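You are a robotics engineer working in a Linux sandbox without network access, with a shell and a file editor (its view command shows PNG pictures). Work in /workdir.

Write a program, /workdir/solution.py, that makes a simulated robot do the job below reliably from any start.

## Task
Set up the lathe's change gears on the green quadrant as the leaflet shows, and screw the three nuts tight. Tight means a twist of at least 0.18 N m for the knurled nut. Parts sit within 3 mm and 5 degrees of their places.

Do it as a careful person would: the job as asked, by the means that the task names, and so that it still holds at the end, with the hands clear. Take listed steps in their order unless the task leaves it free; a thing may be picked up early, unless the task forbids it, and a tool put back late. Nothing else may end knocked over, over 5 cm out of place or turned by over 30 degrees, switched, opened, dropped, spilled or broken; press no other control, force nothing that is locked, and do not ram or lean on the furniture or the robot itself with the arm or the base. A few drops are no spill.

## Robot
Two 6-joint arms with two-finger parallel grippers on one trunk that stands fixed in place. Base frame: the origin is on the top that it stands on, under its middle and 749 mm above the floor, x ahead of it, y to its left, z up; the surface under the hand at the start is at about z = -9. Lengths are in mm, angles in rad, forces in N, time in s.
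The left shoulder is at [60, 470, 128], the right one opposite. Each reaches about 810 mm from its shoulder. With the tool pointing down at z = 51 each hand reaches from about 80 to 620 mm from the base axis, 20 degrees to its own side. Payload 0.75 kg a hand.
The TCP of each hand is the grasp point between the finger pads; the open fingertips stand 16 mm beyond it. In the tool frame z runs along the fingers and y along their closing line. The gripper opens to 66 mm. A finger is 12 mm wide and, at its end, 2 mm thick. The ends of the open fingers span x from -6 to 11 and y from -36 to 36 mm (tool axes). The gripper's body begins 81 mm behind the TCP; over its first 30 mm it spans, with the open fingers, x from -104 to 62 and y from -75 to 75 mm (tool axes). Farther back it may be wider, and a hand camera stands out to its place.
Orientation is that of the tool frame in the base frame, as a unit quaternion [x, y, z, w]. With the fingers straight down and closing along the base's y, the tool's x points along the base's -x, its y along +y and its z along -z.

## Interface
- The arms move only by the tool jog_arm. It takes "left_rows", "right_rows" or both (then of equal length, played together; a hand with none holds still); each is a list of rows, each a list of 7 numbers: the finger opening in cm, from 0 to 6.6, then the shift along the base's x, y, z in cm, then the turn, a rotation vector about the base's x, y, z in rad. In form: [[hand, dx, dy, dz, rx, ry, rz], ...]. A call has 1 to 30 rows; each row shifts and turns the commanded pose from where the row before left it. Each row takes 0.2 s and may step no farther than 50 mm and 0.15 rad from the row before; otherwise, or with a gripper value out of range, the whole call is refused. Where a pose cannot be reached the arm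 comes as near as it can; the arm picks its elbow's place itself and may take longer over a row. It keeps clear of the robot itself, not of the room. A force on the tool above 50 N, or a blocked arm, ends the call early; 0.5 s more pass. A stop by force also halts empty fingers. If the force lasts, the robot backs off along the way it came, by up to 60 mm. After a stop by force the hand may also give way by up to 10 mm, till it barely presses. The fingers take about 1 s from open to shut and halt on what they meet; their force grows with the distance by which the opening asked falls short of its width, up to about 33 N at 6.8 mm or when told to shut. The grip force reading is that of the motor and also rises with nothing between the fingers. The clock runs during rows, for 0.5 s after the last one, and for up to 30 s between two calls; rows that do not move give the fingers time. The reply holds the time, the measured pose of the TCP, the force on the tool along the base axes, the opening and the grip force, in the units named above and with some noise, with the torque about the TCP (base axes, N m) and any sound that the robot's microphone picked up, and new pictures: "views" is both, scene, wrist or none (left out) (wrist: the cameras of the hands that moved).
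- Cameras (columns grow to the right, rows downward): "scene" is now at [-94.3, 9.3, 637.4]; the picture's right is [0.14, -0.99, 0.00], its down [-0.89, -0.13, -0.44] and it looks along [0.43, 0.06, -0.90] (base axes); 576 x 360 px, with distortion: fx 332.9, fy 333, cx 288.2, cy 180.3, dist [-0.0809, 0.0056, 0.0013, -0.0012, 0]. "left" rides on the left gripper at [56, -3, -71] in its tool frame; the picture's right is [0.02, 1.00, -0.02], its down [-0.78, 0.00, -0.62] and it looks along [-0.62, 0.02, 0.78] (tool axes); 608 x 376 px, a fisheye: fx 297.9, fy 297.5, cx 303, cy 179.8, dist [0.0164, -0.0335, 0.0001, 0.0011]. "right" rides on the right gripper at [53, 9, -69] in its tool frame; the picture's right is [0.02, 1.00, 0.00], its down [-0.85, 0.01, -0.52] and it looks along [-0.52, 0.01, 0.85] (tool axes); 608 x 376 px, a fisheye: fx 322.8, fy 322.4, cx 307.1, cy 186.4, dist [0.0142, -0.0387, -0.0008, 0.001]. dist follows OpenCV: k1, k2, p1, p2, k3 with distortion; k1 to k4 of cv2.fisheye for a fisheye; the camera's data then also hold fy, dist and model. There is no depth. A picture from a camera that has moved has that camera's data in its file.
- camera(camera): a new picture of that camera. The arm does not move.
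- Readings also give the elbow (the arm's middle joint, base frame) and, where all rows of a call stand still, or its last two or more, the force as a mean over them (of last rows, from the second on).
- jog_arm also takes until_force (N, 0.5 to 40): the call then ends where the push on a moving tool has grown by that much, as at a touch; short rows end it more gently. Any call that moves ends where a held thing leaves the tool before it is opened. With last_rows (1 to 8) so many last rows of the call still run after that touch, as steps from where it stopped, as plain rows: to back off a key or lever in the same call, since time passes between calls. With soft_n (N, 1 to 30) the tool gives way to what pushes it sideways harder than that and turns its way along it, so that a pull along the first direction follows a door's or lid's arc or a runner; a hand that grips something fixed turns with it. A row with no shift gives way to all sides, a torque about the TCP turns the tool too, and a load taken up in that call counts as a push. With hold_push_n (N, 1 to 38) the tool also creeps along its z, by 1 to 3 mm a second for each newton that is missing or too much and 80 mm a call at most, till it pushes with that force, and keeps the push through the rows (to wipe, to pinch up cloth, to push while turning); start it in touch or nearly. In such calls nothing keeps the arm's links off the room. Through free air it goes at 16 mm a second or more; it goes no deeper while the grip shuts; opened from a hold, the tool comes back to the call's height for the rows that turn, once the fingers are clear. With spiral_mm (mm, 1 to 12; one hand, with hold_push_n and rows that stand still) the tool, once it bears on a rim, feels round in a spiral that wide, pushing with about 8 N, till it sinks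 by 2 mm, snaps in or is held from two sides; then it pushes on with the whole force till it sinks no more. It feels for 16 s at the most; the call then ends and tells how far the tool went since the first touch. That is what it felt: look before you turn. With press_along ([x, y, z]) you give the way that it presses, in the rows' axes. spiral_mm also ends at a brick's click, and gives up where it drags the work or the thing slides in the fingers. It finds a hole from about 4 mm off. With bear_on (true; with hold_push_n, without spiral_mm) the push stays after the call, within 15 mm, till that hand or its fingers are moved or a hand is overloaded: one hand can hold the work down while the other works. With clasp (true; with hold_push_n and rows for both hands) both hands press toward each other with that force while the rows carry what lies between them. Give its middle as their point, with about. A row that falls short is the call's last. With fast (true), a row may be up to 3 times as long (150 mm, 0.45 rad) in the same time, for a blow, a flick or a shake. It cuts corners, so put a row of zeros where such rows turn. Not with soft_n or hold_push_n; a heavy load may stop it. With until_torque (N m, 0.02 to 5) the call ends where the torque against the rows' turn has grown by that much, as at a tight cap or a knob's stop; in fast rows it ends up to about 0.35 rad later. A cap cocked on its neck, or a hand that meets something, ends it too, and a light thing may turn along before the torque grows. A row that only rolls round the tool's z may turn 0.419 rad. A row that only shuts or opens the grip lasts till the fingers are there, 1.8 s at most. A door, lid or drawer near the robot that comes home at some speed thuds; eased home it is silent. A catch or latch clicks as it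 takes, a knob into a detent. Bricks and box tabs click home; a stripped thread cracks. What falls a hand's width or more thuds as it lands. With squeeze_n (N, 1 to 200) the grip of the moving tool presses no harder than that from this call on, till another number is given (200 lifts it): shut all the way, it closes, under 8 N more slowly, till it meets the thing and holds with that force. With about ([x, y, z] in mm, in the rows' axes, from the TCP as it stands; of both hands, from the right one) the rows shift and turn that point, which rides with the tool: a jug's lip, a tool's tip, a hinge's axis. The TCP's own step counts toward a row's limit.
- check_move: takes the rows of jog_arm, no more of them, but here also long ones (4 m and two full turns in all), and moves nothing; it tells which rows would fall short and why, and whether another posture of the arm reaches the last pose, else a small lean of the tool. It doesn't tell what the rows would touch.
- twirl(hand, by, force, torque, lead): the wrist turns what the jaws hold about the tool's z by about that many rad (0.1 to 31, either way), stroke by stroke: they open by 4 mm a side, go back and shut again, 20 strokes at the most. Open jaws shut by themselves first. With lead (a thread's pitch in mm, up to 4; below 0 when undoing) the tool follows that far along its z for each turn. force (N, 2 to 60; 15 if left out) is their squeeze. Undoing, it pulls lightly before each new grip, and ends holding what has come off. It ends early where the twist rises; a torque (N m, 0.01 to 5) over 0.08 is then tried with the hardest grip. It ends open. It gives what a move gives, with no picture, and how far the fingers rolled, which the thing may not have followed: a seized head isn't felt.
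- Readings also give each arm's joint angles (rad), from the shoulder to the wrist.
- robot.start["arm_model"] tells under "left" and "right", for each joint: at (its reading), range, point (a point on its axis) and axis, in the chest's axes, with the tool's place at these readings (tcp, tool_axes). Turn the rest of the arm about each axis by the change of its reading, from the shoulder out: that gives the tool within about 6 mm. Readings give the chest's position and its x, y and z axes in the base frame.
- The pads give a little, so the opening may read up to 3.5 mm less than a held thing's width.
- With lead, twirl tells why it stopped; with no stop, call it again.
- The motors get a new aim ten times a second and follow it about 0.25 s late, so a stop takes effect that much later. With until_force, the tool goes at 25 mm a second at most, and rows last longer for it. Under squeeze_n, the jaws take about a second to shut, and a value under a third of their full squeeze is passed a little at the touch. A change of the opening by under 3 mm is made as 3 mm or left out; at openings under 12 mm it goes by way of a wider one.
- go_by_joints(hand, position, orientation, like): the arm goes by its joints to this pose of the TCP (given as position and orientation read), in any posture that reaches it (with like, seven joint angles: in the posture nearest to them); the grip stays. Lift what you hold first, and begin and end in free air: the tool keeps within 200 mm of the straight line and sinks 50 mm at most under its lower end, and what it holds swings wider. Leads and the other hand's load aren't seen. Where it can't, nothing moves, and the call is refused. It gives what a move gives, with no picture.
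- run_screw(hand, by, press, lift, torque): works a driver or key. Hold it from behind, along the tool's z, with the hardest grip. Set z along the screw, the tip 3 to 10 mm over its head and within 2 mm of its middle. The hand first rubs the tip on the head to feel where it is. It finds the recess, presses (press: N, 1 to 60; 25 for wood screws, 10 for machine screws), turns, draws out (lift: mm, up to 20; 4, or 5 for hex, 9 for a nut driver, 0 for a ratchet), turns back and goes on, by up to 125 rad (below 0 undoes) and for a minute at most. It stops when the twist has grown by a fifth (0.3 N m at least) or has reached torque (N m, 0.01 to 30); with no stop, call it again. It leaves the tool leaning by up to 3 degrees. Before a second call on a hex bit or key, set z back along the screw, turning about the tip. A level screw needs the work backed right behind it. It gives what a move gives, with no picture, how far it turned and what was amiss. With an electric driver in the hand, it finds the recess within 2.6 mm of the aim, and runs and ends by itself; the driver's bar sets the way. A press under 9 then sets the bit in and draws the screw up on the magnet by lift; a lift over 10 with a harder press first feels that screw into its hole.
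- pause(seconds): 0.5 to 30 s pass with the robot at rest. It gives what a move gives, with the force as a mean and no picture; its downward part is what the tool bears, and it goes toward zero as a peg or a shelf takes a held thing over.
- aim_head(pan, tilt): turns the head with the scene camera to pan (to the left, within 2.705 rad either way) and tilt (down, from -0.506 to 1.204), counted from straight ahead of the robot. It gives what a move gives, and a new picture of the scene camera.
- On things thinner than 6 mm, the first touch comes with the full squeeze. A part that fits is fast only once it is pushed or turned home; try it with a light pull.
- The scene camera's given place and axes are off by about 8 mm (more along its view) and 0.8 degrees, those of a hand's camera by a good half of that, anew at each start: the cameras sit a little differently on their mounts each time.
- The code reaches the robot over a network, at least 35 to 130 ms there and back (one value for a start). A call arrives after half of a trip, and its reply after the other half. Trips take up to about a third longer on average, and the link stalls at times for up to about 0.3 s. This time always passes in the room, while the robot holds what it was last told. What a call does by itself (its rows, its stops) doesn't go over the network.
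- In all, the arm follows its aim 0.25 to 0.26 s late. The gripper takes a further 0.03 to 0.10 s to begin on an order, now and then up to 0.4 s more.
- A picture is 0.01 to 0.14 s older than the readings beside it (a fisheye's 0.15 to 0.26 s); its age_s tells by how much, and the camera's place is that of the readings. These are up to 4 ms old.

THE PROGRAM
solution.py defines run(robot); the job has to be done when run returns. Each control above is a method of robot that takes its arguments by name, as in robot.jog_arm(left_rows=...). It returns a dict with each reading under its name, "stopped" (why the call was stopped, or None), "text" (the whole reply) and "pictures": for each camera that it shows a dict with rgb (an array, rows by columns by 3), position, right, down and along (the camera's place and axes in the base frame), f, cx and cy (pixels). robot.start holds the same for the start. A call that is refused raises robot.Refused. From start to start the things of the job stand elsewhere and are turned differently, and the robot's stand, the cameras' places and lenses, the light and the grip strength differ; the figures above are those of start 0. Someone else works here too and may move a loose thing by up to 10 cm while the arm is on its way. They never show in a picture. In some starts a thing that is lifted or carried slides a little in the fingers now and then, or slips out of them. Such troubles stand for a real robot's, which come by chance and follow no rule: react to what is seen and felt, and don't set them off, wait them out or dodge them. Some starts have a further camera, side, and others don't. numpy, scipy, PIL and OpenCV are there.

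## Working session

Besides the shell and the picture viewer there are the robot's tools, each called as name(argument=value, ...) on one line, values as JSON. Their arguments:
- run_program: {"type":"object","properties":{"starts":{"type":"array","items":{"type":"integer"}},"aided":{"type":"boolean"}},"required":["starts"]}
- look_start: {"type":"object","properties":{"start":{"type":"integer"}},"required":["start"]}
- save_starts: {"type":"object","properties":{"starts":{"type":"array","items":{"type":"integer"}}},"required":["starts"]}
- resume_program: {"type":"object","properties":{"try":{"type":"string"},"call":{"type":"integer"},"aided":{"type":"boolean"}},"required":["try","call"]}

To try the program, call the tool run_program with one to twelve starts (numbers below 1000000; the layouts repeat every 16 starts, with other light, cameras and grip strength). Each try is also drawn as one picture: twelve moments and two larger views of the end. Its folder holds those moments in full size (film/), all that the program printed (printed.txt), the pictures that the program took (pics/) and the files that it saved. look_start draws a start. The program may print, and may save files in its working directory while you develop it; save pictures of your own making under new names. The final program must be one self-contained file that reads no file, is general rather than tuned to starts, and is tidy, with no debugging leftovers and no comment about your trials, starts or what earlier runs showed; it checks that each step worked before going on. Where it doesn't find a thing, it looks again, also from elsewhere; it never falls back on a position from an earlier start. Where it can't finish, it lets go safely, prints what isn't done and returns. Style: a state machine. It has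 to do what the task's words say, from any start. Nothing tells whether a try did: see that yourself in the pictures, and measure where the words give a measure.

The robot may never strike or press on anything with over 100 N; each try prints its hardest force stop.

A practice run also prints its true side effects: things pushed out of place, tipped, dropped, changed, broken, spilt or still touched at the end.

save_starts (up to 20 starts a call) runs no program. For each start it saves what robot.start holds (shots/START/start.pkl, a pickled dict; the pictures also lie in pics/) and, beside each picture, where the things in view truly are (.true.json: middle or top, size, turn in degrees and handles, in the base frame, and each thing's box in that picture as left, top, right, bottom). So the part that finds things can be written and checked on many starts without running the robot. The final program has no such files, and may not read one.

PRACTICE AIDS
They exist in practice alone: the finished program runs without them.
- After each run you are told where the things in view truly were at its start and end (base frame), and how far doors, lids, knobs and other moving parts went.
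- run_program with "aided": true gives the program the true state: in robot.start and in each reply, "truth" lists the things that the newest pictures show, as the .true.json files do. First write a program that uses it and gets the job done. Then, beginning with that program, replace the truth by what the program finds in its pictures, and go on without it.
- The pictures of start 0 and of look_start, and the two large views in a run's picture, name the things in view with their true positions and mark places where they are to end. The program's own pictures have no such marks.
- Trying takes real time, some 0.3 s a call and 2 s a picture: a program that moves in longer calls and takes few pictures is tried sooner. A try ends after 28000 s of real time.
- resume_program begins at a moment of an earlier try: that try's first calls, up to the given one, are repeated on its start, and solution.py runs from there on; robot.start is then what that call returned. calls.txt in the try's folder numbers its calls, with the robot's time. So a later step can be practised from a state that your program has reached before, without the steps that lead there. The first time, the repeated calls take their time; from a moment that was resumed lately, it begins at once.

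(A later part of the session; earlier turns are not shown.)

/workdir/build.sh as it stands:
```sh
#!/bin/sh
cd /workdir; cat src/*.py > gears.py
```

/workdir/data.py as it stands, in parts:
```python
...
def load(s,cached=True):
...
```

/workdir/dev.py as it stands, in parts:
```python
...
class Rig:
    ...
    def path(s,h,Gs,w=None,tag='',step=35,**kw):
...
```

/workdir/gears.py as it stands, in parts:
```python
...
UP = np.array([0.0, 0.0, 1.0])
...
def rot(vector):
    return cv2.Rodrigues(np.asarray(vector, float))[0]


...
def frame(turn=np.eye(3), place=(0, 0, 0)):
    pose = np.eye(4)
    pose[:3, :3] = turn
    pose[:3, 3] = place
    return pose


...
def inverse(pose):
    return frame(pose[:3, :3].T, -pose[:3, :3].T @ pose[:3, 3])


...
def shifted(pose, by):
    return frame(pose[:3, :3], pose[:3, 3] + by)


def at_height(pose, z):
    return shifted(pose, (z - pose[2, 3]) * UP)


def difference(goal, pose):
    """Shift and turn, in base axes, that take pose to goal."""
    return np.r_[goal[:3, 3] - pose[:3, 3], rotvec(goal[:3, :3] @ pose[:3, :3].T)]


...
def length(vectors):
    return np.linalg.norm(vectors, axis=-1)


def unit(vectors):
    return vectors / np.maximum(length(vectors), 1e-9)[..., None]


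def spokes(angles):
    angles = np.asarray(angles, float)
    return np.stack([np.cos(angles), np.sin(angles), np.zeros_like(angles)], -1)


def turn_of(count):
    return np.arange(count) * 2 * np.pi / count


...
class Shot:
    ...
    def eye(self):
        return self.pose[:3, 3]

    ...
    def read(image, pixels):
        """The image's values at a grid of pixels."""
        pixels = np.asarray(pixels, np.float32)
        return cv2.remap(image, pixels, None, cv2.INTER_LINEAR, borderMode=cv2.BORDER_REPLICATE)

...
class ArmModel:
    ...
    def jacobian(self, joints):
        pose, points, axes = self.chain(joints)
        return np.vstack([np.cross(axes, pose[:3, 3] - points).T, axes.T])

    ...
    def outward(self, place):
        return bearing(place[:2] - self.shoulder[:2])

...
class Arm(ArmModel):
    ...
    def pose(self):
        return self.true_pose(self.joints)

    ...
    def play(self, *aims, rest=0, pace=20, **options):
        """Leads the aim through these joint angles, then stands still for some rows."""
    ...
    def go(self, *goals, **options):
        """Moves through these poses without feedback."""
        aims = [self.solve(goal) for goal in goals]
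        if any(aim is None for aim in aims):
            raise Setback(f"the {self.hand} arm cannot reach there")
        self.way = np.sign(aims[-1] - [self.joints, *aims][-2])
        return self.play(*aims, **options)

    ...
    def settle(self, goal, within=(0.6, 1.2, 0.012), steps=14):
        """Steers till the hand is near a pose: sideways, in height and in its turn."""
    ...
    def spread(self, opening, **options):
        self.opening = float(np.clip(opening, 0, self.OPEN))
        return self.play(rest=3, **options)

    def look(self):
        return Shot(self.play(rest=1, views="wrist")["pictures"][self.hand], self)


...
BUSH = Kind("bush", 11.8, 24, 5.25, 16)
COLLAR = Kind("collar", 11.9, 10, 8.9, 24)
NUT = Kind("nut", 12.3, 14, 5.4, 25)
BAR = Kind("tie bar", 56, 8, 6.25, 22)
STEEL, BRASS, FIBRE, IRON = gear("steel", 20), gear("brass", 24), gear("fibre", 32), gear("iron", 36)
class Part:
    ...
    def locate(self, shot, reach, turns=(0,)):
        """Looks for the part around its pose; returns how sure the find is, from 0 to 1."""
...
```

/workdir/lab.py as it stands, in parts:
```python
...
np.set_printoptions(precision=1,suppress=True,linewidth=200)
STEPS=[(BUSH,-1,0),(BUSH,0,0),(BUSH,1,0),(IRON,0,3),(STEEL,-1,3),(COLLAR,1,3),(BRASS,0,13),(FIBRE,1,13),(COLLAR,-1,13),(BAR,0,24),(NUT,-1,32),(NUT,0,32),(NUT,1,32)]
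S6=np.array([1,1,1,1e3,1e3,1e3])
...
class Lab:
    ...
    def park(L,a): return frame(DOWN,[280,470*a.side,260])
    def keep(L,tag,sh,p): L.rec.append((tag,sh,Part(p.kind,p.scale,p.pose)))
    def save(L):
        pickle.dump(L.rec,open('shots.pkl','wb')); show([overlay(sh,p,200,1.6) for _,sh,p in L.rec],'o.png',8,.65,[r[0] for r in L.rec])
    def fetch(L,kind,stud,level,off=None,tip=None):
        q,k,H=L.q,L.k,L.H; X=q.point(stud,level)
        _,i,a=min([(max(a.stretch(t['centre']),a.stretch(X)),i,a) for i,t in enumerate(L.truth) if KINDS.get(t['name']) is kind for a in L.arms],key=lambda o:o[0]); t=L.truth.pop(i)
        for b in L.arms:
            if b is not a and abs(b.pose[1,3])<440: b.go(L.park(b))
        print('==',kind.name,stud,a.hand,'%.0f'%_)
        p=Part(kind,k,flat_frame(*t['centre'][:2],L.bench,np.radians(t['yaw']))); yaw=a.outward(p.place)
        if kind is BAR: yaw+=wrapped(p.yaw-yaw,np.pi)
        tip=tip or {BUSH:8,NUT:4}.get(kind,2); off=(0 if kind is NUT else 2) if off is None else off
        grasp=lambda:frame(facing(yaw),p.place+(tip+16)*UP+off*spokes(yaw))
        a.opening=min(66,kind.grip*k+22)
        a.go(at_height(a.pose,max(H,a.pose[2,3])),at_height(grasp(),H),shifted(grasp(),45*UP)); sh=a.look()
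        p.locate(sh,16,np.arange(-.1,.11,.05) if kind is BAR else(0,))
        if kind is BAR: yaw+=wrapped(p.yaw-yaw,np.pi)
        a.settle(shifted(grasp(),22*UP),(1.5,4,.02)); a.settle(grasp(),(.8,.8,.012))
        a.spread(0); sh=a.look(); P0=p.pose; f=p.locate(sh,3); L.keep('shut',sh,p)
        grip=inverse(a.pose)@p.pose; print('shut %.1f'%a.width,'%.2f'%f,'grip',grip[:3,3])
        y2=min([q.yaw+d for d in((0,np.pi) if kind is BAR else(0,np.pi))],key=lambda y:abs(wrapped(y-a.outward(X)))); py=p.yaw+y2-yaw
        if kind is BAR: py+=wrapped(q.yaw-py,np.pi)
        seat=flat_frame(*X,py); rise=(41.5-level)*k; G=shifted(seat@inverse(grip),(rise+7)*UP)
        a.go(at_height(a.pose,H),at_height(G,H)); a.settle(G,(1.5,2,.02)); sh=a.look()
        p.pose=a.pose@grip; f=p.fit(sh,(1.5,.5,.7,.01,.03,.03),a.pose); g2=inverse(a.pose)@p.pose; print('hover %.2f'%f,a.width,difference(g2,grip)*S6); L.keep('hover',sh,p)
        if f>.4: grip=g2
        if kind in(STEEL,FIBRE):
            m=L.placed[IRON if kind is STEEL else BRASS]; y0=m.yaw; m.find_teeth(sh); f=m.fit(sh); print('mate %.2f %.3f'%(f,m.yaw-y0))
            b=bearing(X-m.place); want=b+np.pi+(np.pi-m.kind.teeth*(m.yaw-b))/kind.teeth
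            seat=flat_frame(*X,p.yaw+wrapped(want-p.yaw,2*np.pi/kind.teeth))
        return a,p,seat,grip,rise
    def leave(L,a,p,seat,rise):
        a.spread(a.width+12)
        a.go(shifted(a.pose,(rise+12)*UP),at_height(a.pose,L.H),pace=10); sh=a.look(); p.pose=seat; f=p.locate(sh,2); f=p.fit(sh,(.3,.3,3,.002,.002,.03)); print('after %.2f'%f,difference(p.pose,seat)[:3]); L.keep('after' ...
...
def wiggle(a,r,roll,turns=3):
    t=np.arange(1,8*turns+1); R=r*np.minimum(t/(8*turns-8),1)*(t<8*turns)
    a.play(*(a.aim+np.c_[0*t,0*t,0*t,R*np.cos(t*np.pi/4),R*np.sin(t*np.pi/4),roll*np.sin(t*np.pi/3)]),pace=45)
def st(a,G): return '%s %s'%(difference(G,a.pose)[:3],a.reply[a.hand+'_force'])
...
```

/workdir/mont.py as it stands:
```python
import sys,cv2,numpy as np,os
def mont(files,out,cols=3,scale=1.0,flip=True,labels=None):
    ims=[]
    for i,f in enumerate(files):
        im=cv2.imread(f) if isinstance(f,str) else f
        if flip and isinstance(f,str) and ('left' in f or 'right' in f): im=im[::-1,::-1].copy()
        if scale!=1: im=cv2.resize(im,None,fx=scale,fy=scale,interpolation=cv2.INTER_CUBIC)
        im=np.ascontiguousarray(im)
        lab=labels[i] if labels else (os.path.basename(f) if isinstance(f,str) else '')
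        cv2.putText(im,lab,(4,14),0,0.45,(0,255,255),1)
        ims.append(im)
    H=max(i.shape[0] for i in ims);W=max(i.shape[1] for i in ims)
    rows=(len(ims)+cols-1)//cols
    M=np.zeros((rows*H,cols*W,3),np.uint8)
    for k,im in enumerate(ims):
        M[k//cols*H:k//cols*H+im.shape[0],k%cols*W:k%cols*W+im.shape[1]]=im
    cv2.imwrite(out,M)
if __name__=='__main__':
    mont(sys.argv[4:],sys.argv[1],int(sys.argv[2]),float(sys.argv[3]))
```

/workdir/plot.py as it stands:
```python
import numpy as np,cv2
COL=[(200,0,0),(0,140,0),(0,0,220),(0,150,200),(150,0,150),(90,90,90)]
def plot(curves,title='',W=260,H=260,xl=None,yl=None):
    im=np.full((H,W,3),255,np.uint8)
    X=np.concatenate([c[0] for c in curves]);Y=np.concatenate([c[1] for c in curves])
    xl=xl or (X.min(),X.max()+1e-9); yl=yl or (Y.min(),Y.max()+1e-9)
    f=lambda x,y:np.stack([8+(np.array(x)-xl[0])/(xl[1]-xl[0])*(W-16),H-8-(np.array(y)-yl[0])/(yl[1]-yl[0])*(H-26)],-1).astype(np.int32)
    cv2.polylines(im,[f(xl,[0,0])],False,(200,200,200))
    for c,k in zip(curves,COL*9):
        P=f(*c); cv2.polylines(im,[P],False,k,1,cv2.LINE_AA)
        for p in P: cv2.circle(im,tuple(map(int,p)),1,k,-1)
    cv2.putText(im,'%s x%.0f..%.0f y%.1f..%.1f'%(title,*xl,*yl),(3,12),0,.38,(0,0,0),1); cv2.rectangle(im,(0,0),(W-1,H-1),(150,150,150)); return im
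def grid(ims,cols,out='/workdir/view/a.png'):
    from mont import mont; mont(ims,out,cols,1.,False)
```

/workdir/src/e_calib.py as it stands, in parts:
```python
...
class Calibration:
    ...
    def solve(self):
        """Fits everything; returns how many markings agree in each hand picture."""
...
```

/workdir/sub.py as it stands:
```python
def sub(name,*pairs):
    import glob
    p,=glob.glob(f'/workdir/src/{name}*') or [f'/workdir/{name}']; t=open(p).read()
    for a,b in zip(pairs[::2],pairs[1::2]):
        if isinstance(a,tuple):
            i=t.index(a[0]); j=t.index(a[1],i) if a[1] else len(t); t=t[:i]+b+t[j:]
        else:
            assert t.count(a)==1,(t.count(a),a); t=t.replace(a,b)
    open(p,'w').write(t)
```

```bash
cd /workdir && cat > t1.py <<'E'
from plot import *; import pickle
ims=[]
for R in pickle.load(open(f'runs/013_start0/k.pkl','rb')):
    for j in range(6): ims.append(plot([(R[:,0,j]*1e3,-R[:,1,j]),(R[12*j:12*j+12,0,j]*1e3,-R[12*j:12*j+12,1,j])],f'j{j+1}'))
    print([round(-np.polyfit(R[12*j:12*j+12,0,j],R[12*j:12*j+12,1,j],1)[0],1) for j in range(6)],[round(np.ptp(R[12*j:12*j+12,2,j])*1e3) for j in range(6)])
grid(ims,6)
E
python3 t1.py
```

```text
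[np.float64(64.8), np.float64(173.4), np.float64(221.9), np.float64(45.0), np.float64(74.4), np.float64(10.0)] [12, 9, 20, 66, 10, 81]
[np.float64(72.1), np.float64(165.3), np.float64(225.6), np.float64(43.0), np.float64(61.0), np.float64(10.7)] [12, 11, 21, 65, 5, 84]
```

View /workdir/view/a.png

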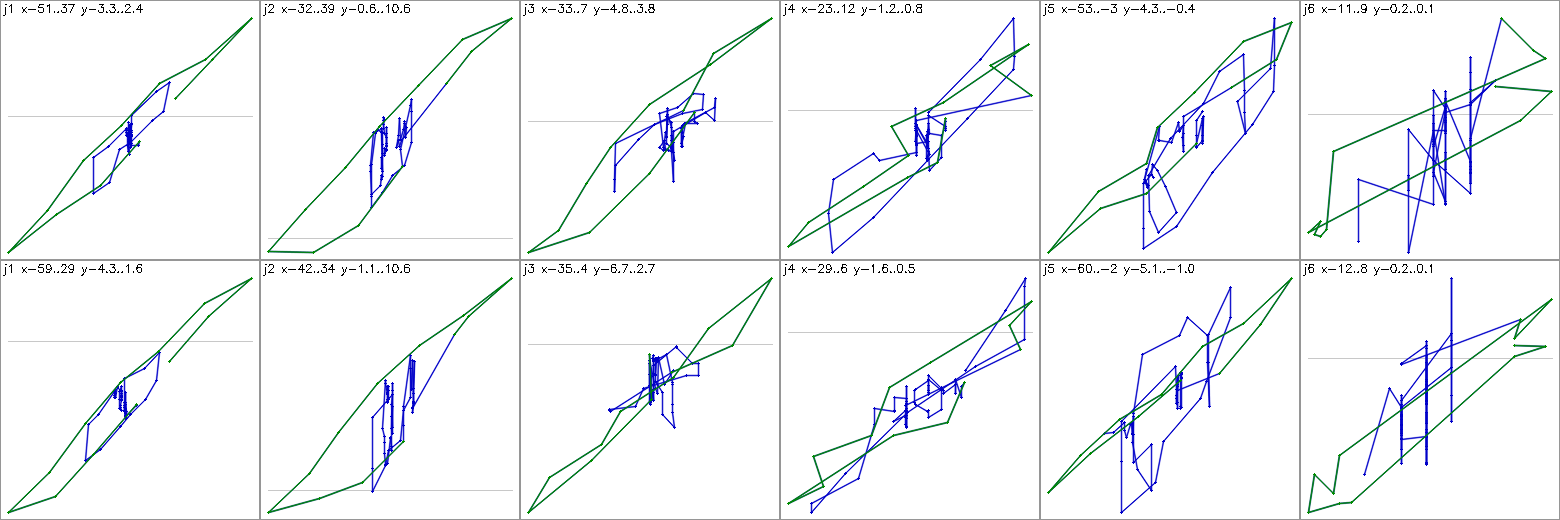

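```bash
cd /workdir
python3 - <<'E'
from sub import sub
sub('d_','''0.001, 0.003])
''','''0.001, 0.003])
    STIFFNESS = np.array([68, 175, 220, 45, 70, 10]) * 1000.0
''','''        self.reply = reply
''','''        self.force = np.array(reply.get(f"{self.hand}_mean force", reply[f"{self.hand}_force"]))
        self.reply = reply
''',('    def steer(','    def settle'),'''    def correct(self, move=np.zeros(6), relief=np.zeros(3)):
        """Changes the aim so as to move the hand and to take this much off the force on it."""
        slope = self.jacobian(self.joints + self.errors[:6])
        step = np.linalg.solve(slope, move) + slope[:3].T @ relief / self.STIFFNESS
        way = np.where(np.abs(step) > 0.0008, np.sign(step), self.way)
        aim, self.way = self.aim + step + (way - self.way) * self.SLACK * (not self.touching), way
        self.play(aim, pace=10)

    @property
    def touching(self):
        return self.force[2] > 4.5

    def steer(self, goal, push=None, sink=1.5):
        """One step of feedback toward a pose. With push, the hand sinks instead of keeping the
        pose's height, and once it touches it presses straight down with that force."""
        move, relief = difference(goal, self.pose) * (0.55, 0.55, 0.55, 0.3, 0.3, 0.55), np.zeros(3)
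        if push is not None:
            relief[:2] = 0.4 * unit(self.force[:2]) * np.clip(length(self.force[:2]) - 4, 0, 6) * self.touching
            move[2] = -np.clip(0.3 * (push - self.force[2]), 0, 0.7) if self.touching else -sink
            relief[2] = np.clip(0.5 * (self.force[2] - push), -3, 10) * self.touching
        self.correct(move, relief)

''')
E
./build.sh; python3 - <<'E'
t=open('/workdir/lab.py').read()
t=t.replace('(IRON,0,3),(STEEL,-1,3),(COLLAR,1,3),(BRASS,0,13),(FIBRE,1,13),(COLLAR,-1,13)','(IRON,0,4),(STEEL,-1,4),(COLLAR,1,4),(BRASS,0,14),(FIBRE,1,14),(COLLAR,-1,14)')
t+='''
def press(a,G,F,stop=-99,say=True):
    still=0
    for n in range(80):
        h=a.pose[2,3]; a.steer(G,F); m=difference(G,a.pose)
        if say and a.touching and n%2: print('     ',n,np.round(m*S6,1),a.force,a.reply.get('heard',''))
        still=still+1 if a.force[2]>F-2.5 and h-a.pose[2,3]<.25 else 0 if h-a.pose[2,3]>.25 else still
        if still>=3 or -m[2]<stop: break
    print('   end',n,np.round(m*S6,1),a.force); return -m[2]
def relax(a):
    for n in range(4):
        if a.touching: a.correct(relief=a.force*.85)
'''
open('/workdir/lab.py','w').write(t)
E
cat > solution.py <<'E'
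import sys; sys.path.insert(0,'/workdir')
from lab import *
def run(robot):
    L=Lab(robot)
    try:
      for kind,stud,level in STEPS[:11]:
        a,p,seat,grip,rise=L.fetch(kind,stud,level); G=seat@inverse(grip); a.settle(shifted(G,(rise+4)*UP))
        tight=kind.bore>8
        h=press(a,G,15 if tight else 8,say=kind is not BUSH)
        if kind is NUT:
            relax(a); sh=a.look(); p.pose=a.pose@grip; L.keep('nut',sh,p); print(a.reply['clock']); return
        relax(a)
        if tight:
            a.spread(a.width+8); top=frame(G[:3,:3],seat[:3,3]+(p.height+16)*UP-2.5*G[:3,0])
            a.settle(shifted(top,(h+8)*UP),(1.5,2.5,.02)); a.spread((18.4 if kind is COLLAR else 21)*L.k); a.settle(shifted(top,(h+5)*UP),(.6,2,.012))
            h=press(a,top,38); sh=a.look(); p.pose=seat; L.keep('pressed',sh,p); relax(a); a.width-=12
        L.leave(a,p,seat,rise)
        if h>2.5: return
    finally: L.save()
E
```

```text
(no output)
```

run_program(starts=[0], aided=true)

```text
start 0: the program ran to its end; ended at 52 s after 37 calls; force stops 0; side effects: none; picture: runs/014_start0/film.png
truly, at the start (base frame, mm): steel change gear middle [325.0, -265.0, -4.0], turned -83.0 degrees; iron change gear middle [143.0, 320.0, -4.0], turned -15.0 degrees; brass change gear middle [153.0, -89.0, -4.0], turned -74.0 degrees; fibre change gear middle [374.0, 235.0, -4.0], turned 95.0 degrees; gear bush middle [128.0, -15.0, 3.0], turned -51.0 degrees; gear bush middle [19.0, 196.0, 3.0], turned -174.0 degrees; gear bush middle [125.0, 98.0, 3.0], turned -96.0 degrees; spacer collar middle [409.0, 75.0, -4.0], turned -26.0 degrees; spacer collar middle [351.0, 17.0, -4.0], turned -72.0 degrees; tie bar middle [305.0, 134.0, -5.0], turned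 94.0 degrees; knurled nut middle [358.0, -30.0, -2.0], turned 124.0 degrees; knurled nut middle [442.0, -158.0, -2.0], turned -57.0 degrees; knurled nut middle [308.0, -74.0, -2.0], turned 43.0 degrees; nylon change gear middle [229.0, 272.0, -4.0], turned -26.0 degrees; leaflet middle [580.0, 56.0, 131.0], turned -81.0 degrees
truly, at the end (base frame, mm): steel change gear middle [325.0, -265.0, -4.0], turned -83.0 degrees; iron change gear middle [143.0, 320.0, -4.0], turned -15.0 degrees; brass change gear middle [153.0, -89.0, -4.0], turned -74.0 degrees; fibre change gear middle [374.0, 235.0, -4.0], turned 95.0 degrees; gear bush middle [128.0, -15.0, 3.0], turned -51.0 degrees; gear bush middle [221.0, 57.0, 33.0], turned -156.0 degrees; gear bush middle [125.0, 98.0, 3.0], turned -96.0 degrees; spacer collar middle [409.0, 75.0, -4.0], turned -26.0 degrees; spacer collar middle [351.0, 17.0, -4.0], turned -72.0 degrees; tie bar middle [305.0, 134.0, -5.0], turned 94.0 degrees; knurled nut middle [358.0, -30.0, -2.0], turned 124.0 degrees; knurled nut middle [442.0, -158.0, -2.0], turned -57.0 degrees; knurled nut middle [308.0, -74.0, -2.0], turned 43.0 degrees; nylon change gear middle [229.0, 272.0, -4.0], turned -26.0 degrees; leaflet middle [580.0, 56.0, 131.0], turned -81.0 degrees
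== bush -1 left 445
shut 14.4 0.50 grip [ 3.2  0.1 22.6]
hover 0.60 14.4 [ 0.8  0.  -0.9 -3.8  4.7 -0.5]
   end 7 [  0.3   0.1 -41.   -1.3   1.2   1.5] [-0.2  1.7  8.1]
after 0.67 [0.  0.1 0. ]
```

```bash
cd /workdir; cat runs/014_start0/printed.txt | tr -s ' ' | cut -c1-200 | head -150
```

```text
== bush -1 left 445
shut 14.4 0.50 grip [ 3.2 0.1 22.6]
hover 0.60 14.4 [ 0.8 0. -0.9 -3.8 4.7 -0.5]
 end 7 [ 0.3 0.1 -41. -1.3 1.2 1.5] [-0.2 1.7 8.1]
after 0.67 [0. 0.1 0. ]
```

```bash
cd /workdir && sed -i 's/if f>.4: grip=g2/pass/' lab.py && cp solution.py p_all.py && cat > solution.py <<'E'
import sys; sys.path.insert(0,'/workdir')
from lab import *
import io,contextlib
def run(robot):
    L=Lab(robot)
    try:
        a,p,seat,grip,rise=L.fetch(BUSH,-1,0); G=seat@inverse(grip)
        for d in [(0,0)]+[r*spokes(t)[:2] for r in(.8,1.5,2.2) for t in turn_of(6)+r]:
            G2=shifted(G,[*d,0]); a.settle(shifted(G2,(rise+4)*UP)); out='%s'%np.array(d)
            with contextlib.redirect_stdout(io.StringIO()):
                h=press(a,G2,8,rise-4); out+=' '+st(a,G)
                for r,roll in((0,.15),(.012,.15),(.024,.15)):
                    if h<rise-3: break
                    wiggle(a,r,roll,2); out+=' | %s'%(difference(G,a.pose)[:3]); h=press(a,G2,8,rise-4); out+=' %.1f'%h
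            print(out); relax(a); a.go(shifted(G,(rise+10)*UP),pace=8)
        sh=a.look(); p.pose=a.pose@grip; L.keep('end',sh,p); f=p.fit(sh,(1.5,.5,.7,.01,.03,.03),a.pose); print('     grip %.2f'%f,difference(inverse(a.pose)@p.pose,grip)*S6)
    finally: L.save()
E
```

```text
(no output)
```

run_program(starts=[0], aided=true)

```text
start 0: the program ran to its end; ended at 301 s after 340 calls; force stops 0; side effects: none; picture: runs/015_start0/film.png
truly, at the start (base frame, mm): steel change gear middle [325.0, -265.0, -4.0], turned -83.0 degrees; iron change gear middle [143.0, 320.0, -4.0], turned -15.0 degrees; brass change gear middle [153.0, -89.0, -4.0], turned -74.0 degrees; fibre change gear middle [374.0, 235.0, -4.0], turned 95.0 degrees; gear bush middle [128.0, -15.0, 3.0], turned -51.0 degrees; gear bush middle [19.0, 196.0, 3.0], turned -174.0 degrees; gear bush middle [125.0, 98.0, 3.0], turned -96.0 degrees; spacer collar middle [409.0, 75.0, -4.0], turned -26.0 degrees; spacer collar middle [351.0, 17.0, -4.0], turned -72.0 degrees; tie bar middle [305.0, 134.0, -5.0], turned 94.0 degrees; knurled nut middle [358.0, -30.0, -2.0], turned 124.0 degrees; knurled nut middle [442.0, -158.0, -2.0], turned -57.0 degrees; knurled nut middle [308.0, -74.0, -2.0], turned 43.0 degrees; nylon change gear middle [229.0, 272.0, -4.0], turned -26.0 degrees; leaflet middle [580.0, 56.0, 131.0], turned -81.0 degrees
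truly, at the end (base frame, mm): steel change gear middle [325.0, -265.0, -4.0], turned -83.0 degrees; iron change gear middle [143.0, 320.0, -4.0], turned -15.0 degrees; brass change gear middle [153.0, -89.0, -4.0], turned -74.0 degrees; fibre change gear middle [374.0, 235.0, -4.0], turned 95.0 degrees; gear bush middle [128.0, -15.0, 3.0], turned -51.0 degrees; gear bush middle [41.0, 289.0, 3.0], turned -177.0 degrees; gear bush middle [125.0, 98.0, 3.0], turned -96.0 degrees; spacer collar middle [409.0, 75.0, -4.0], turned -26.0 degrees; spacer collar middle [351.0, 17.0, -4.0], turned -72.0 degrees; tie bar middle [305.0, 134.0, -5.0], turned 94.0 degrees; knurled nut middle [358.0, -30.0, -2.0], turned 124.0 degrees; knurled nut middle [442.0, -158.0, -2.0], turned -57.0 degrees; knurled nut middle [308.0, -74.0, -2.0], turned 43.0 degrees; nylon change gear middle [229.0, 272.0, -4.0], turned -26.0 degrees; leaflet middle [580.0, 56.0, 131.0], turned -81.0 degrees
== bush -1 left 445
shut 0.0 0.00 grip [ 1.   0.7 23.9]
hover 0.00 0.0 [ 0. -0. -0. -0.  0. -0.]
[0 0] [  0.3  -1.6 -35.9] [-0.4, 0.7, 0.9]
[0.6 0.6] [ -0.2  -0.8 -36.2] [-1.0, 0.6, 1.7]
[-0.2  0.8] [  0.3  -0.7 -36.7] [0.9, -1.5, 1.7]
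[-0.8  0.2] [  1.3  -1.  -35.8] [0.1, 0.5, 0.4]
[-0.6 -0.6] [  1.1   0.3 -35.4] [-0.6, 0.3, 0.9]
[ 0.2 -0.8] [ -0.5   2.9 -37. ] [0.1, -0.6, 1.2]
[ 0.8 -0.2] [ -0.8  -0.2 -36.8] [0.1, -0.3, 1.6]
[0.1 1.5] [ -0.2  -1.7 -37.1] [0.1, -0.1, 0.9]
[-1.2  0.8] [  1.3  -0.9 -36.7] [-0.1, 0.3, 1.2]
[-1.3 -0.7] [  1.3   1.1 -36.1] [-0.7, 0.7, 1.2]
[-0.1 -1.5] [ -0.3   3.1 -36.9] [-0.5, -0.2, 1.1]
[ 1.2 -0.8] [ -1.2   0.2 -34.8] [-1.4, 0.8, 0.6]
[1.3 0.7] [ -0.5  -1.6 -36.6] [0.6, 0.5, 2.2]
[-1.3  1.8] [  1.7  -2.1 -36.6] [0.7, -0.6, 1.5]
[-2.2 -0.2] [  2.6   0.2 -36.9] [-0.6, 1.6, 1.3]
[-0.9 -2. ] [  0.3   2.2 -36.7] [0.5, -0.4, 0.7]
[ 1.3 -1.8] [ -0.7   0.  -36.8] [-1.1, 1.9, 0.3]
[2.2 0.2] [ -2.5   0.9 -36.6] [0.2, -0.7, 1.2]
[0.9 2. ] [ -1.   -2.7 -36.8] [-0.9, 0.6, 0.9]
     grip 0.00 [ 0.  0. -0.  0.  0. -0.]
```

```bash
cd /workdir && python3 - <<'E'
from sub import sub
sub('d_','''        move, relief = difference(goal, self.pose) * (0.55, 0.55, 0.55, 0.3, 0.3, 0.55), np.zeros(3)
''','''        axes = np.kron(np.eye(2), rot(self.outward(goal[:3, 3]) * UP))
        miss, relief = difference(goal, self.pose) @ axes, np.zeros(3)
        move = axes @ (miss * (np.abs(miss) > self.NEGLIGIBLE) * self.GAIN)
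''','''1000.0
''','''1000.0
    # Feedback on the hand's shifts and turns, counted along the arm, across it and upward.
    GAIN = np.array([0.55, 0.55, 0.55, 0.35, 0.35, 0.6])
    NEGLIGIBLE = np.array([0.15, 0.5, 0.4, 0.006, 0.003, 0.005])
''')
t=open('/workdir/lab.py').read()
t=t.replace("        p.locate(sh,16,np.arange(-.1,.11,.05) if kind is BAR else(0,))\n","""        if p.locate(sh,16,np.arange(-.1,.11,.05) if kind is BAR else(0,))<.45:
            a.go(at_height(a.pose,H),L.park(a)); L.truth=[t for t in L.robot.aim_head(pan=0,tilt=1.15)['truth'] if t['centre'][2]<22]; return L.fetch(kind,stud,level,off,tip)
""")
open('/workdir/lab.py','w').write(t)
E
./build.sh; ls runs/015_start0/pics | head; python3 mont.py view/a.png 3 0.7 $(ls runs/015_start0/pics/*.png | sed -n 4,6p)
```

```text
000_left.json
000_left.png
000_right.json
000_right.png
000_scene.json
000_scene.png
007_scene.json
007_scene.png
011_left.json
011_left.png
```

run_program(starts=[0], aided=true)

```text
start 0: the program ran to its end; ended at 319 s after 357 calls; force stops 0; side effects: cg bush is still touched; picture: runs/016_start0/film.png
truly, at the start (base frame, mm): steel change gear middle [325.0, -265.0, -4.0], turned -83.0 degrees; iron change gear middle [143.0, 320.0, -4.0], turned -15.0 degrees; brass change gear middle [153.0, -89.0, -4.0], turned -74.0 degrees; fibre change gear middle [374.0, 235.0, -4.0], turned 95.0 degrees; gear bush middle [128.0, -15.0, 3.0], turned -51.0 degrees; gear bush middle [19.0, 196.0, 3.0], turned -174.0 degrees; gear bush middle [125.0, 98.0, 3.0], turned -96.0 degrees; spacer collar middle [409.0, 75.0, -4.0], turned -26.0 degrees; spacer collar middle [351.0, 17.0, -4.0], turned -72.0 degrees; tie bar middle [305.0, 134.0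, -5.0], turned 94.0 degrees; knurled nut middle [358.0, -30.0, -2.0], turned 124.0 degrees; knurled nut middle [442.0, -158.0, -2.0], turned -57.0 degrees; knurled nut middle [308.0, -74.0, -2.0], turned 43.0 degrees; nylon change gear middle [229.0, 272.0, -4.0], turned -26.0 degrees; leaflet middle [580.0, 56.0, 131.0], turned -81.0 degrees
truly, at the end (base frame, mm): steel change gear middle [325.0, -265.0, -4.0], turned -83.0 degrees; iron change gear middle [143.0, 320.0, -4.0], turned -15.0 degrees; brass change gear middle [153.0, -89.0, -4.0], turned -74.0 degrees; fibre change gear middle [374.0, 235.0, -4.0], turned 95.0 degrees; gear bush middle [128.0, -15.0, 3.0], turned -51.0 degrees; gear bush middle [221.0, 58.0, 72.0], turned -154.0 degrees; gear bush middle [125.0, 98.0, 3.0], turned -96.0 degrees; spacer collar middle [409.0, 75.0, -4.0], turned -26.0 degrees; spacer collar middle [351.0, 17.0, -4.0], turned -72.0 degrees; tie bar middle [305.0, 134.0, -5.0], turned 94.0 degrees; knurled nut middle [358.0, -30.0, -2.0], turned 124.0 degrees; knurled nut middle [442.0, -158.0, -2.0], turned -57.0 degrees; knurled nut middle [308.0, -74.0, -2.0], turned 43.0 degrees; nylon change gear middle [229.0, 272.0, -4.0], turned -26.0 degrees; leaflet middle [580.0, 56.0, 131.0], turned -81.0 degrees
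== bush -1 left 445
shut 14.4 0.33 grip [ 0.   0.4 22.8]
hover 0.57 14.4 [ 1.1 -0.1 -1.4 -1.6 14.2 -0.3]
[0 0] [ -0.2  -0.  -36. ] [1.1, -0.7, 0.0]
[0.6 0.6] [ -0.4   0.5 -36.9] [0.2, -0.9, 1.7]
[-0.2  0.8] [ -0.1  -0.2 -36.1] [2.1, -3.5, 1.3]
[-0.8  0.2] [  0.1  -0.1 -36. ] [1.6, -1.1, 2.8]
[-0.6 -0.6] [  0.4   0.3 -35.5] [1.7, 0.8, 1.1]
[ 0.2 -0.8] [ -0.3   0.7 -36.4] [0.1, 3.3, 0.9]
[ 0.8 -0.2] [ -0.5   0.4 -35.2] [-1.9, -0.2, 1.1]
[0.1 1.5] [ -0.1  -0.4 -36.3] [-0.1, -3.2, 2.1]
[-1.2  0.8] [  0.   -0.4 -36.5] [2.9, -2.5, 1.7]
[-1.3 -0.7] [  0.3   0.3 -34. ] [1.9, -0.2, 1.4]
[-0.1 -1.5] [ -0.1   0.5 -36.8] [-0.9, 4.0, 0.0]
[ 1.2 -0.8] [ -0.6   0.1 -33.1] [-0.4, 0.7, 0.3]
[1.3 0.7] [ -0.2  -0.5 -36.8] [0.1, -0.6, 1.0]
[-1.3  1.8] [  0.2  -0.3 -36.8] [2.1, -3.9, 2.0]
[-2.2 -0.2] [  0.4  -0.  -36.5] [2.5, -0.4, 2.4]
[-0.9 -2. ] [  0.7   2.4 -41.1] [0.3, -0.4, 9.9] | [ -0.1   0.1 -37.3] 29.5
[ 1.3 -1.8] [ -0.1   0.6 -35. ] [-1.0, 1.7, -0.3]
[2.2 0.2] [ -0.7  -0.  -35.5] [-0.7, -1.5, 1.9]
[0.9 2. ] [ -0.4  -0.3 -32.8] [-0.2, -5.7, 2.1]
     grip 0.73 [  0.9  -0.2  -1.5  -1.3 -17.3  -0.6]
```

```bash
cd /workdir && python3 - <<'E'
t=open('p_all.py').read()
t=t.replace("        if kind is NUT:\n","""        for r,roll in((0,.15),(.012,.15),(.024,.15)):
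            if h>(max(2,(24-level)*L.k-2.5) if tight else rise-3 if kind is not NUT else 99):
                wiggle(a,r,roll if kind is not BAR else .03,2); print('   wiggled',st(a,G)); h=press(a,G,15 if tight else 8,say=False)
        if kind is NUT:
""")
t=t.replace("h=press(a,top,38);","""h=press(a,top,38)
            if h>2.5: wiggle(a,0,.15,2); print('   wiggled',st(a,top)); h=press(a,top,38)
           """)
open('solution.py','w').write(t); open('p_all.py','w').write(t)
E
```

```text
(no output)
```

run_program(starts=[0], aided=true)

```text
start 0: the program ran to its end; ended at 812 s after 766 calls; force stops 0; side effects: cg nut is still touched; picture: runs/017_start0/film.png
truly, at the start (base frame, mm): steel change gear middle [325.0, -265.0, -4.0], turned -83.0 degrees; iron change gear middle [143.0, 320.0, -4.0], turned -15.0 degrees; brass change gear middle [153.0, -89.0, -4.0], turned -74.0 degrees; fibre change gear middle [374.0, 235.0, -4.0], turned 95.0 degrees; gear bush middle [128.0, -15.0, 3.0], turned -51.0 degrees; gear bush middle [19.0, 196.0, 3.0], turned -174.0 degrees; gear bush middle [125.0, 98.0, 3.0], turned -96.0 degrees; spacer collar middle [409.0, 75.0, -4.0], turned -26.0 degrees; spacer collar middle [351.0, 17.0, -4.0], turned -72.0 degrees; tie bar middle [305.0, 134.0, -5.0], turned 94.0 degrees; knurled nut middle [358.0, -30.0, -2.0], turned 124.0 degrees; knurled nut middle [442.0, -158.0, -2.0], turned -57.0 degrees; knurled nut middle [308.0, -74.0, -2.0], turned 43.0 degrees; nylon change gear middle [229.0, 272.0, -4.0], turned -26.0 degrees; leaflet middle [580.0, 56.0, 131.0], turned -81.0 degrees
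truly, at the end (base frame, mm): steel change gear middle [221.0, 57.0, 29.0], turned -18.0 degrees; iron change gear middle [232.0, 17.0, 29.0], turned -32.0 degrees; brass change gear middle [232.0, 17.0, 39.0], turned -48.0 degrees; fibre change gear middle [243.0, -24.0, 39.0], turned 57.0 degrees; tie bar middle [232.0, 16.0, 49.0], turned 105.0 degrees; knurled nut middle [222.0, 57.0, 67.0], turned 148.0 degrees; knurled nut middle [308.0, -74.0, -2.0], turned 43.0 degrees; nylon change gear middle [229.0, 272.0, -4.0], turned -26.0 degrees; leaflet middle [580.0, 56.0, 131.0], turned -81.0 degrees; tool box middle [444.0, 706.0, 17.0], turned -99.0 degrees
2 -5.1 -3.5 -2. ] [-2.5 -2.7 28.6] 
      17 [ 0.6 -0.6  0.2 -5.1 -3.5 -2. ] [-2.4 -1.2 35.8] 
      19 [ 0.6 -0.6  0.2 -5.7 -5.1 -0.9] [-2.3 -3.8 37.5] 
   end 19 [ 0.6 -0.6  0.2 -5.7 -5.1 -0.9] [-2.3 -3.8 37.5]
after 0.88 [-0.8 -1.6  1.3]
== fibre gear 1 left 527
shut 49.3 0.72 grip [ 4.2  0.1 18.7]
hover 0.79 49.3 [-0.2 -0.1 -0.5 -0.5  5.6  2.3]
mate 0.20 -0.004
      17 [  0.3   0.8 -11.7   5.5   0.2   4.9] [-0.3 -1.  12.5] 
      19 [  0.5   0.5 -11.5   7.    2.5   8. ] [-1.1  1.3 14.3] 
      21 [  0.4   0.5 -11.    1.7   0.6   7.8] [ 0.4  0.6 14.8] 
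      23 [  0.3   0.5 -10.8   1.6   0.6  -5.3] [ 0.  -0.9 14.8] 
   end 24 [  0.3   0.5 -10.7   1.5   0.5  -5.3] [ 0.   0.7 15. ]
   wiggled [ 0.5 -0.8 -6.9] [-0.1, -2.2, 12.7]
   end 2 [ 0.2 -0.4 -6.8 -5.9 -5.9 11.9] [ 1.  -0.2 16.3]
      9 [ 0.4 -0.8 -0.1 -8.7 -3.3 -2.3] [-3.   9.5 10.7] 
      11 [ 0.5 -0.8 -0.1 -7.1 -2.3 -2.1] [-1.2  5.4 19.6] 
      13 [ 0.5 -0.8  0.  -7.3 -0.6 -3.1] [-2.6  6.8 31. ] 
      15 [ 0.4 -0.6  0.1 -7.  -0.4 -3.1] [-1.5  3.3 41.1] 
      17 [ 0.4 -0.7  0.1 -7.6 -0.7 -3.2] [-1.7  5.  38.9] 
   end 17 [ 0.4 -0.7  0.1 -7.6 -0.7 -3.2] [-1.7  5.  38.9]
after 0.82 [0.  1.4 1.3]
== collar -1 left 539
shut 22.4 0.65 grip [ 0.4  0.1 15.7]
hover 0.65 22.4 [ 0.3  0.1 -0.4  3.8 -6.8  0.9]
      15 [ -0.4   0.4 -10.2   0.1   0.2  -0.9] [-1.  -0.6  5.4] 
      19 [-0.  -0.  -0.5 -2.5 -1.   1.4] [-0.9  0.6 10.7] 
      21 [ 0.  -0.1 -0.5  2.9  1.1  3.4] [-0.6  1.  15.4] 
   end 22 [ 0.  -0.1 -0.5  3.7  1.4  4.4] [-0.4  0.5 16.7]
      7 [-0.3 -0.4 -0.6  1.3  0.7  0.9] [-0.2  0.8 11.8] 
      9 [-0.3 -0.4 -0.5  1.6  0.4  0.7] [-1.   3.1 19.6] 
      11 [-0.4 -0.2 -0.4  1.7  0.9  0.9] [-1.5  4.8 29.1] 
      13 [-0.5 -0.  -0.4  2.5  2.   1.6] [-2.7  4.8 34.6] 
      15 [-0.6 -0.  -0.3  2.4  2.1  1.5] [-0.4  3.5 42. ] 
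   end 16 [-0.5 -0.  -0.3  2.3  2.  -0.4] [-2.   4.5 38.9]
after 0.66 [-0.1  1.2  1. ]
== tie bar 0 left 486
shut 21.1 0.59 grip [ 2.4  0.  17.6]
hover 0.66 21.1 [-0.  -0.1 -0.2  1.2 -3.3  2. ]
      15 [ 0.2 -0.4 -0.9 -3.5 -1.2 -0.4] [0.5 3.7 5.7] 
      17 [ 0.4 -0.6 -0.8 -4.3 -1.6 -0.2] [-2.1  6.4 11.2] 
   end 17 [ 0.4 -0.6 -0.8 -4.3 -1.6 -0.2] [-2.1  6.4 11.2]
after 0.66 [ 0.3 -0.2 -0.2]
== nut -1 right 553
shut 23.4 0.54 grip [-0.2  0.4 17.3]
hover 0.35 23.4 [-0.4  0.3 -0.  -0.5 -8.1 -0.1]
      5 [ 1.2 -0.4 -8.  -1.8  0.8 -3.2] [-0.7  2.1  5.2] 
      9 [ 1.2 -0.3 -8.  -8.2 -1.2 -1.5] [-2.2 -2.5  6.9] 
   end 10 [ 1.2 -0.3 -8.  -5.8 -2.8 -1.1] [-3.1 -3.5  5.8]
812.4
```

```bash
cd /workdir; cat runs/017_start0/printed.txt | tr -s ' ' | cut -c1-200 | head -150
```

```text
== bush -1 left 445
shut 14.4 0.33 grip [ 0. 0.4 22.8]
hover 0.68 14.4 [ 1.2 -0.2 -1.5 -1.9 12. -0.5]
 end 34 [ 0.2 -0. 0.4 1.8 -1.2 1.1] [-0.2 0.9 7.7]
after 0.63 [ 0.4 0.4 -0.1]
== bush 0 left 486
shut 14.4 0.72 grip [ 1.9 0.2 22.6]
hover 0.77 14.4 [ 0.8 0.1 -0.9 1.4 1.4 0.5]
 end 30 [ 0.3 -0.3 -1. 0.2 -0.6 -1. ] [-2.5 5.3 9.2]
after 0.64 [ 0.2 0.4 -0.4]
== bush 1 right 484
shut 14.4 0.42 grip [ 4.1 0.6 23. ]
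hover 0.52 14.4 [ 0.1 0. 0.5 11.5 2.1 3.6]
 end 30 [ 0.9 0.4 -1.7 2.8 -3. 1.3] [-2.5 -5.6 6.7]
after 0.59 [-0.4 -0.5 -0. ]
== iron gear 0 left 486
shut 55.7 0.81 grip [ 2.9 0.6 16.8]
hover 0.77 55.7 [-0. -0.3 -0.1 2.3 -5.8 2.6]
 17 [ 0.1 -0.7 -19.7 1.7 0.8 0.9] [-0.2 1.3 6.9] 
 19 [ 0.3 -0.5 -16. -4.5 -0. 2.4] [-0.3 3.1 11.1] 
 21 [ 0.4 -0.3 -15.5 -4.8 -0.3 2.6] [-0.1 3.8 15.4] 
 23 [ 0.3 -0.4 -15.3 -5.2 -0.3 2.4] [ 0. 3.1 15.8] 
 end 23 [ 0.3 -0.4 -15.3 -5.2 -0.3 2.4] [ 0. 3.1 15.8]
 11 [ 0.2 0.3 -14.9 5.6 5. -3.5] [-1.8 2.5 11. ] 
 13 [ -0. 0.7 -13.1 2.7 4. -3.7] [-0.5 2.4 18.8] 
 15 [ -0.3 0.7 -10.3 -0.3 2.1 -4.7] [ 0. 0.4 24.9] 
 17 [-0.2 0.1 -1.8 -5.9 0.9 -4.2] [-0.2 -3.5 24.5] 
 19 [-0.1 0.1 0.1 -6. 0.8 -4. ] [-0.5 -1.6 33.2] 
 21 [-0.1 0. 0.1 -5. 1.2 -2.1] [ 0.9 -1.2 39.1] 
 end 22 [-0.1 -0. 0.2 -4.6 -0.2 -3.3] [ 0.2 -0.9 37.6]
after 0.84 [-0.2 1.1 0.4]
== steel gear -1 right 553
shut 31.4 0.59 grip [ 2.9 0.5 17. ]
hover 0.67 31.4 [-0.4 0.1 0.2 -1.7 -3.5 3.2]
mate 0.25 -0.022
 17 [ -1.4 -0.2 -22.5 -10.5 6.8 3.7] [2.1 5.4 6.8] 
 19 [ -0.8 0.2 -22.4 -7.1 5.5 3. ] [ 1.3 0.7 10.4] 
 21 [ -1. 0. -22. -2. 5.9 2.4] [ 2.2 -2. 16.3] 
 23 [ -0.9 0.1 -22. 2.2 2.7 3.1] [ 1.8 -0.7 15.3] 
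 end 24 [ -0.8 0.1 -22. 3.4 4.4 4. ] [ 2.6 2.4 15.8]
 wiggled [ 1.6 1.9 -14.4] [1.1, 1.1, 10.0]
 end 2 [ 1.4 1.4 -14.2 15. -1.5 -15.2] [ 0.4 -3.3 15.9]
 3 [ -0.1 0.3 -13.2 0.2 1.2 4.3] [1.7 4.5 5.5] 
 5 [ 0. 0.4 -13.2 -1.4 1.6 4.2] [0.8 1.7 5.5] 
 7 [ -0.1 0.4 -12.8 1.2 0.9 6.4] [-3.1 -4.7 14.9] 
 9 [ -0.3 0.1 -11. 3.6 0.2 2.5] [-1.7 -2.8 22. ] 
 11 [ 0. 0.2 -0.3 7.8 -1.2 2.1] [ 0.2 1.8 24.3] 
 13 [ 0. 0.3 -0.2 5.3 -0.5 2.2] [ 1.4 3.3 37.8] 
 15 [ 0. 0.2 -0.2 4.5 -2.1 3. ] [-0.1 -1. 36.6] 
 end 15 [ 0. 0.2 -0.2 4.5 -2.1 3. ] [-0.1 -1. 36.6]
after 0.77 [-0.8 -1.4 1.1]
== collar 1 left 527
shut 22.4 0.48 grip [ 2.3 0.1 18. ]
hover 0.52 22.1 [ -0.5 -0.1 0.1 -4.5 -15.9 -1.3]
 19 [ 0.5 -0.6 -20.2 0.9 0.6 4. ] [-0.3 2.6 11. ] 
 21 [ 0.2 -0. -18.9 5.6 2.4 6.9] [-0.6 3.4 13.2] 
 23 [ 0.1 0. -18.8 0.3 0.4 3.7] [-1. 4. 13.9] 
 end 24 [ 0.1 0. -18.7 0.1 0.4 3.7] [ 0.3 3.3 15.7]
 wiggled [ 0.3 -0.2 -12.9] [-0.4, 0.8, 12.4]
 end 2 [ 0. -0.3 -12.8 -4.5 -1.3 15.4] [ 0.5 0.9 16.7]
 3 [ -0.6 -0.2 -14.3 0.4 2.8 1.6] [ 0.5 -1.6 5. ] 
 5 [ -0.6 -0.5 -13.3 5.3 2.2 -3. ] [ 0.2 1.1 10.8] 
 7 [ -0.7 -0.6 -12.7 2.9 3.2 -2.1] [-1.3 2.6 20.7] 
 9 [ -0.5 -0.9 -5.2 -13. -2.2 -1.6] [-0.7 2.4 22.5] 
 11 [ -0.5 -0.7 0.2 -15.8 -3.3 -5.4] [ 0. -0.3 30.5] 
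 13 [ -0.4 -0.8 0.2 -10. -1.1 -5.4] [-0.5 1.8 37.3] 
 end 14 [-0.5 -0.8 0.2 -8.1 -0.4 -5.6] [ 0.7 1.6 42. ]
after 0.57 [-0.3 2. 0.7]
== brass gear 0 right 518
shut 37.4 0.68 grip [ 2.5 0.4 17.1]
hover 0.75 37.4 [ -0.1 0.1 -0.6 -3.8 -10.1 -3.2]
 25 [ 0.3 0.4 -0.6 5.9 -2.3 0.7] [-3.4 -4.9 4.7] 
 27 [ 0.4 0.4 -0.6 2.8 -1.3 0.6] [-0.6 -5.5 12.4] 
 29 [ 0.4 0.4 -0.6 2.8 -1.3 0.6] [-2.7 -5.4 15.3] 
 end 29 [ 0.4 0.4 -0.6 2.8 -1.3 0.6] [-2.7 -5.4 15.3]
 9 [ 0.4 -0.6 0.1 -3.7 -2.1 -2.8] [0.1 0. 5.2] 
 11 [ 0.5 -0.6 0.1 -9. -0.2 -2.9] [-1. 0.2 16.5] 
 13 [ 0.5 -0.6 0.1 -7.4 -2.6 -1.9] [-1.9 -2.1 21.7] 
 15 [ 0.6 -0.6 0.2 -5.1 -3.5 -2. ] [-2.5 -2.7 28.6] 
 17 [ 0.6 -0.6 0.2 -5.1 -3.5 -2. ] [-2.4 -1.2 35.8] 
 19 [ 0.6 -0.6 0.2 -5.7 -5.1 -0.9] [-2.3 -3.8 37.5] 
 end 19 [ 0.6 -0.6 0.2 -5.7 -5.1 -0.9] [-2.3 -3.8 37.5]
after 0.88 [-0.8 -1.6 1.3]
== fibre gear 1 left 527
shut 49.3 0.72 grip [ 4.2 0.1 18.7]
hover 0.79 49.3 [-0.2 -0.1 -0.5 -0.5 5.6 2.3]
mate 0.20 -0.004
 17 [ 0.3 0.8 -11.7 5.5 0.2 4.9] [-0.3 -1. 12.5] 
 19 [ 0.5 0.5 -11.5 7. 2.5 8. ] [-1.1 1.3 14.3] 
 21 [ 0.4 0.5 -11. 1.7 0.6 7.8] [ 0.4 0.6 14.8] 
 23 [ 0.3 0.5 -10.8 1.6 0.6 -5.3] [ 0. -0.9 14.8] 
 end 24 [ 0.3 0.5 -10.7 1.5 0.5 -5.3] [ 0. 0.7 15. ]
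 wiggled [ 0.5 -0.8 -6.9] [-0.1, -2.2, 12.7]
 end 2 [ 0.2 -0.4 -6.8 -5.9 -5.9 11.9] [ 1. -0.2 16.3]
 9 [ 0.4 -0.8 -0.1 -8.7 -3.3 -2.3] [-3. 9.5 10.7] 
 11 [ 0.5 -0.8 -0.1 -7.1 -2.3 -2.1] [-1.2 5.4 19.6] 
 13 [ 0.5 -0.8 0. -7.3 -0.6 -3.1] [-2.6 6.8 31. ] 
 15 [ 0.4 -0.6 0.1 -7. -0.4 -3.1] [-1.5 3.3 41.1] 
 17 [ 0.4 -0.7 0.1 -7.6 -0.7 -3.2] [-1.7 5. 38.9] 
 end 17 [ 0.4 -0.7 0.1 -7.6 -0.7 -3.2] [-1.7 5. 38.9]
after 0.82 [0. 1.4 1.3]
== collar -1 left 539
shut 22.4 0.65 grip [ 0.4 0.1 15.7]
hover 0.65 22.4 [ 0.3 0.1 -0.4 3.8 -6.8 0.9]
 15 [ -0.4 0.4 -10.2 0.1 0.2 -0.9] [-1. -0.6 5.4] 
 19 [-0. -0. -0.5 -2.5 -1. 1.4] [-0.9 0.6 10.7] 
 21 [ 0. -0.1 -0.5 2.9 1.1 3.4] [-0.6 1. 15.4] 
 end 22 [ 0. -0.1 -0.5 3.7 1.4 4.4] [-0.4 0.5 16.7]
 7 [-0.3 -0.4 -0.6 1.3 0.7 0.9] [-0.2 0.8 11.8] 
 9 [-0.3 -0.4 -0.5 1.6 0.4 0.7] [-1. 3.1 19.6] 
 11 [-0.4 -0.2 -0.4 1.7 0.9 0.9] [-1.5 4.8 29.1] 
 13 [-0.5 -0. -0.4 2.5 2. 1.6] [-2.7 4.8 34.6] 
 15 [-0.6 -0. -0.3 2.4 2.1 1.5] [-0.4 3.5 42. ] 
 end 16 [-0.5 -0. -0.3 2.3 2. -0.4] [-2. 4.5 38.9]
after 0.66 [-0.1 1.2 1. ]
== tie bar 0 left 486
shut 21.1 0.59 grip [ 2.4 0. 17.6]
hover 0.66 21.1 [-0. -0.1 -0.2 1.2 -3.3 2. ]
 15 [ 0.2 -0.4 -0.9 -3.5 -1.2 -0.4] [0.5 3.7 5.7] 
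 17 [ 0.4 -0.6 -0.8 -4.3 -1.6 -0.2] [-2.1 6.4 11.2] 
 end 17 [ 0.4 -0.6 -0.8 -4.3 -1.6 -0.2] [-2.1 6.4 11.2]
after 0.66 [ 0.3 -0.2 -0.2]
== nut -1 right 553
shut 23.4 0.54 grip [-0.2 0.4 17.3]
hover 0.35 23.4 [-0.4 0.3 -0. -0.5 -8.1 -0.1]
 5 [ 1.2 -0.4 -8. -1.8 0.8 -3.2] [-0.7 2.1 5.2] 
 9 [ 1.2 -0.3 -8. -8.2 -1.2 -1.5] [-2.2 -2.5 6.9] 
 end 10 [ 1.2 -0.3 -8. -5.8 -2.8 -1.1] [-3.1 -3.5 5.8]
812.4
```

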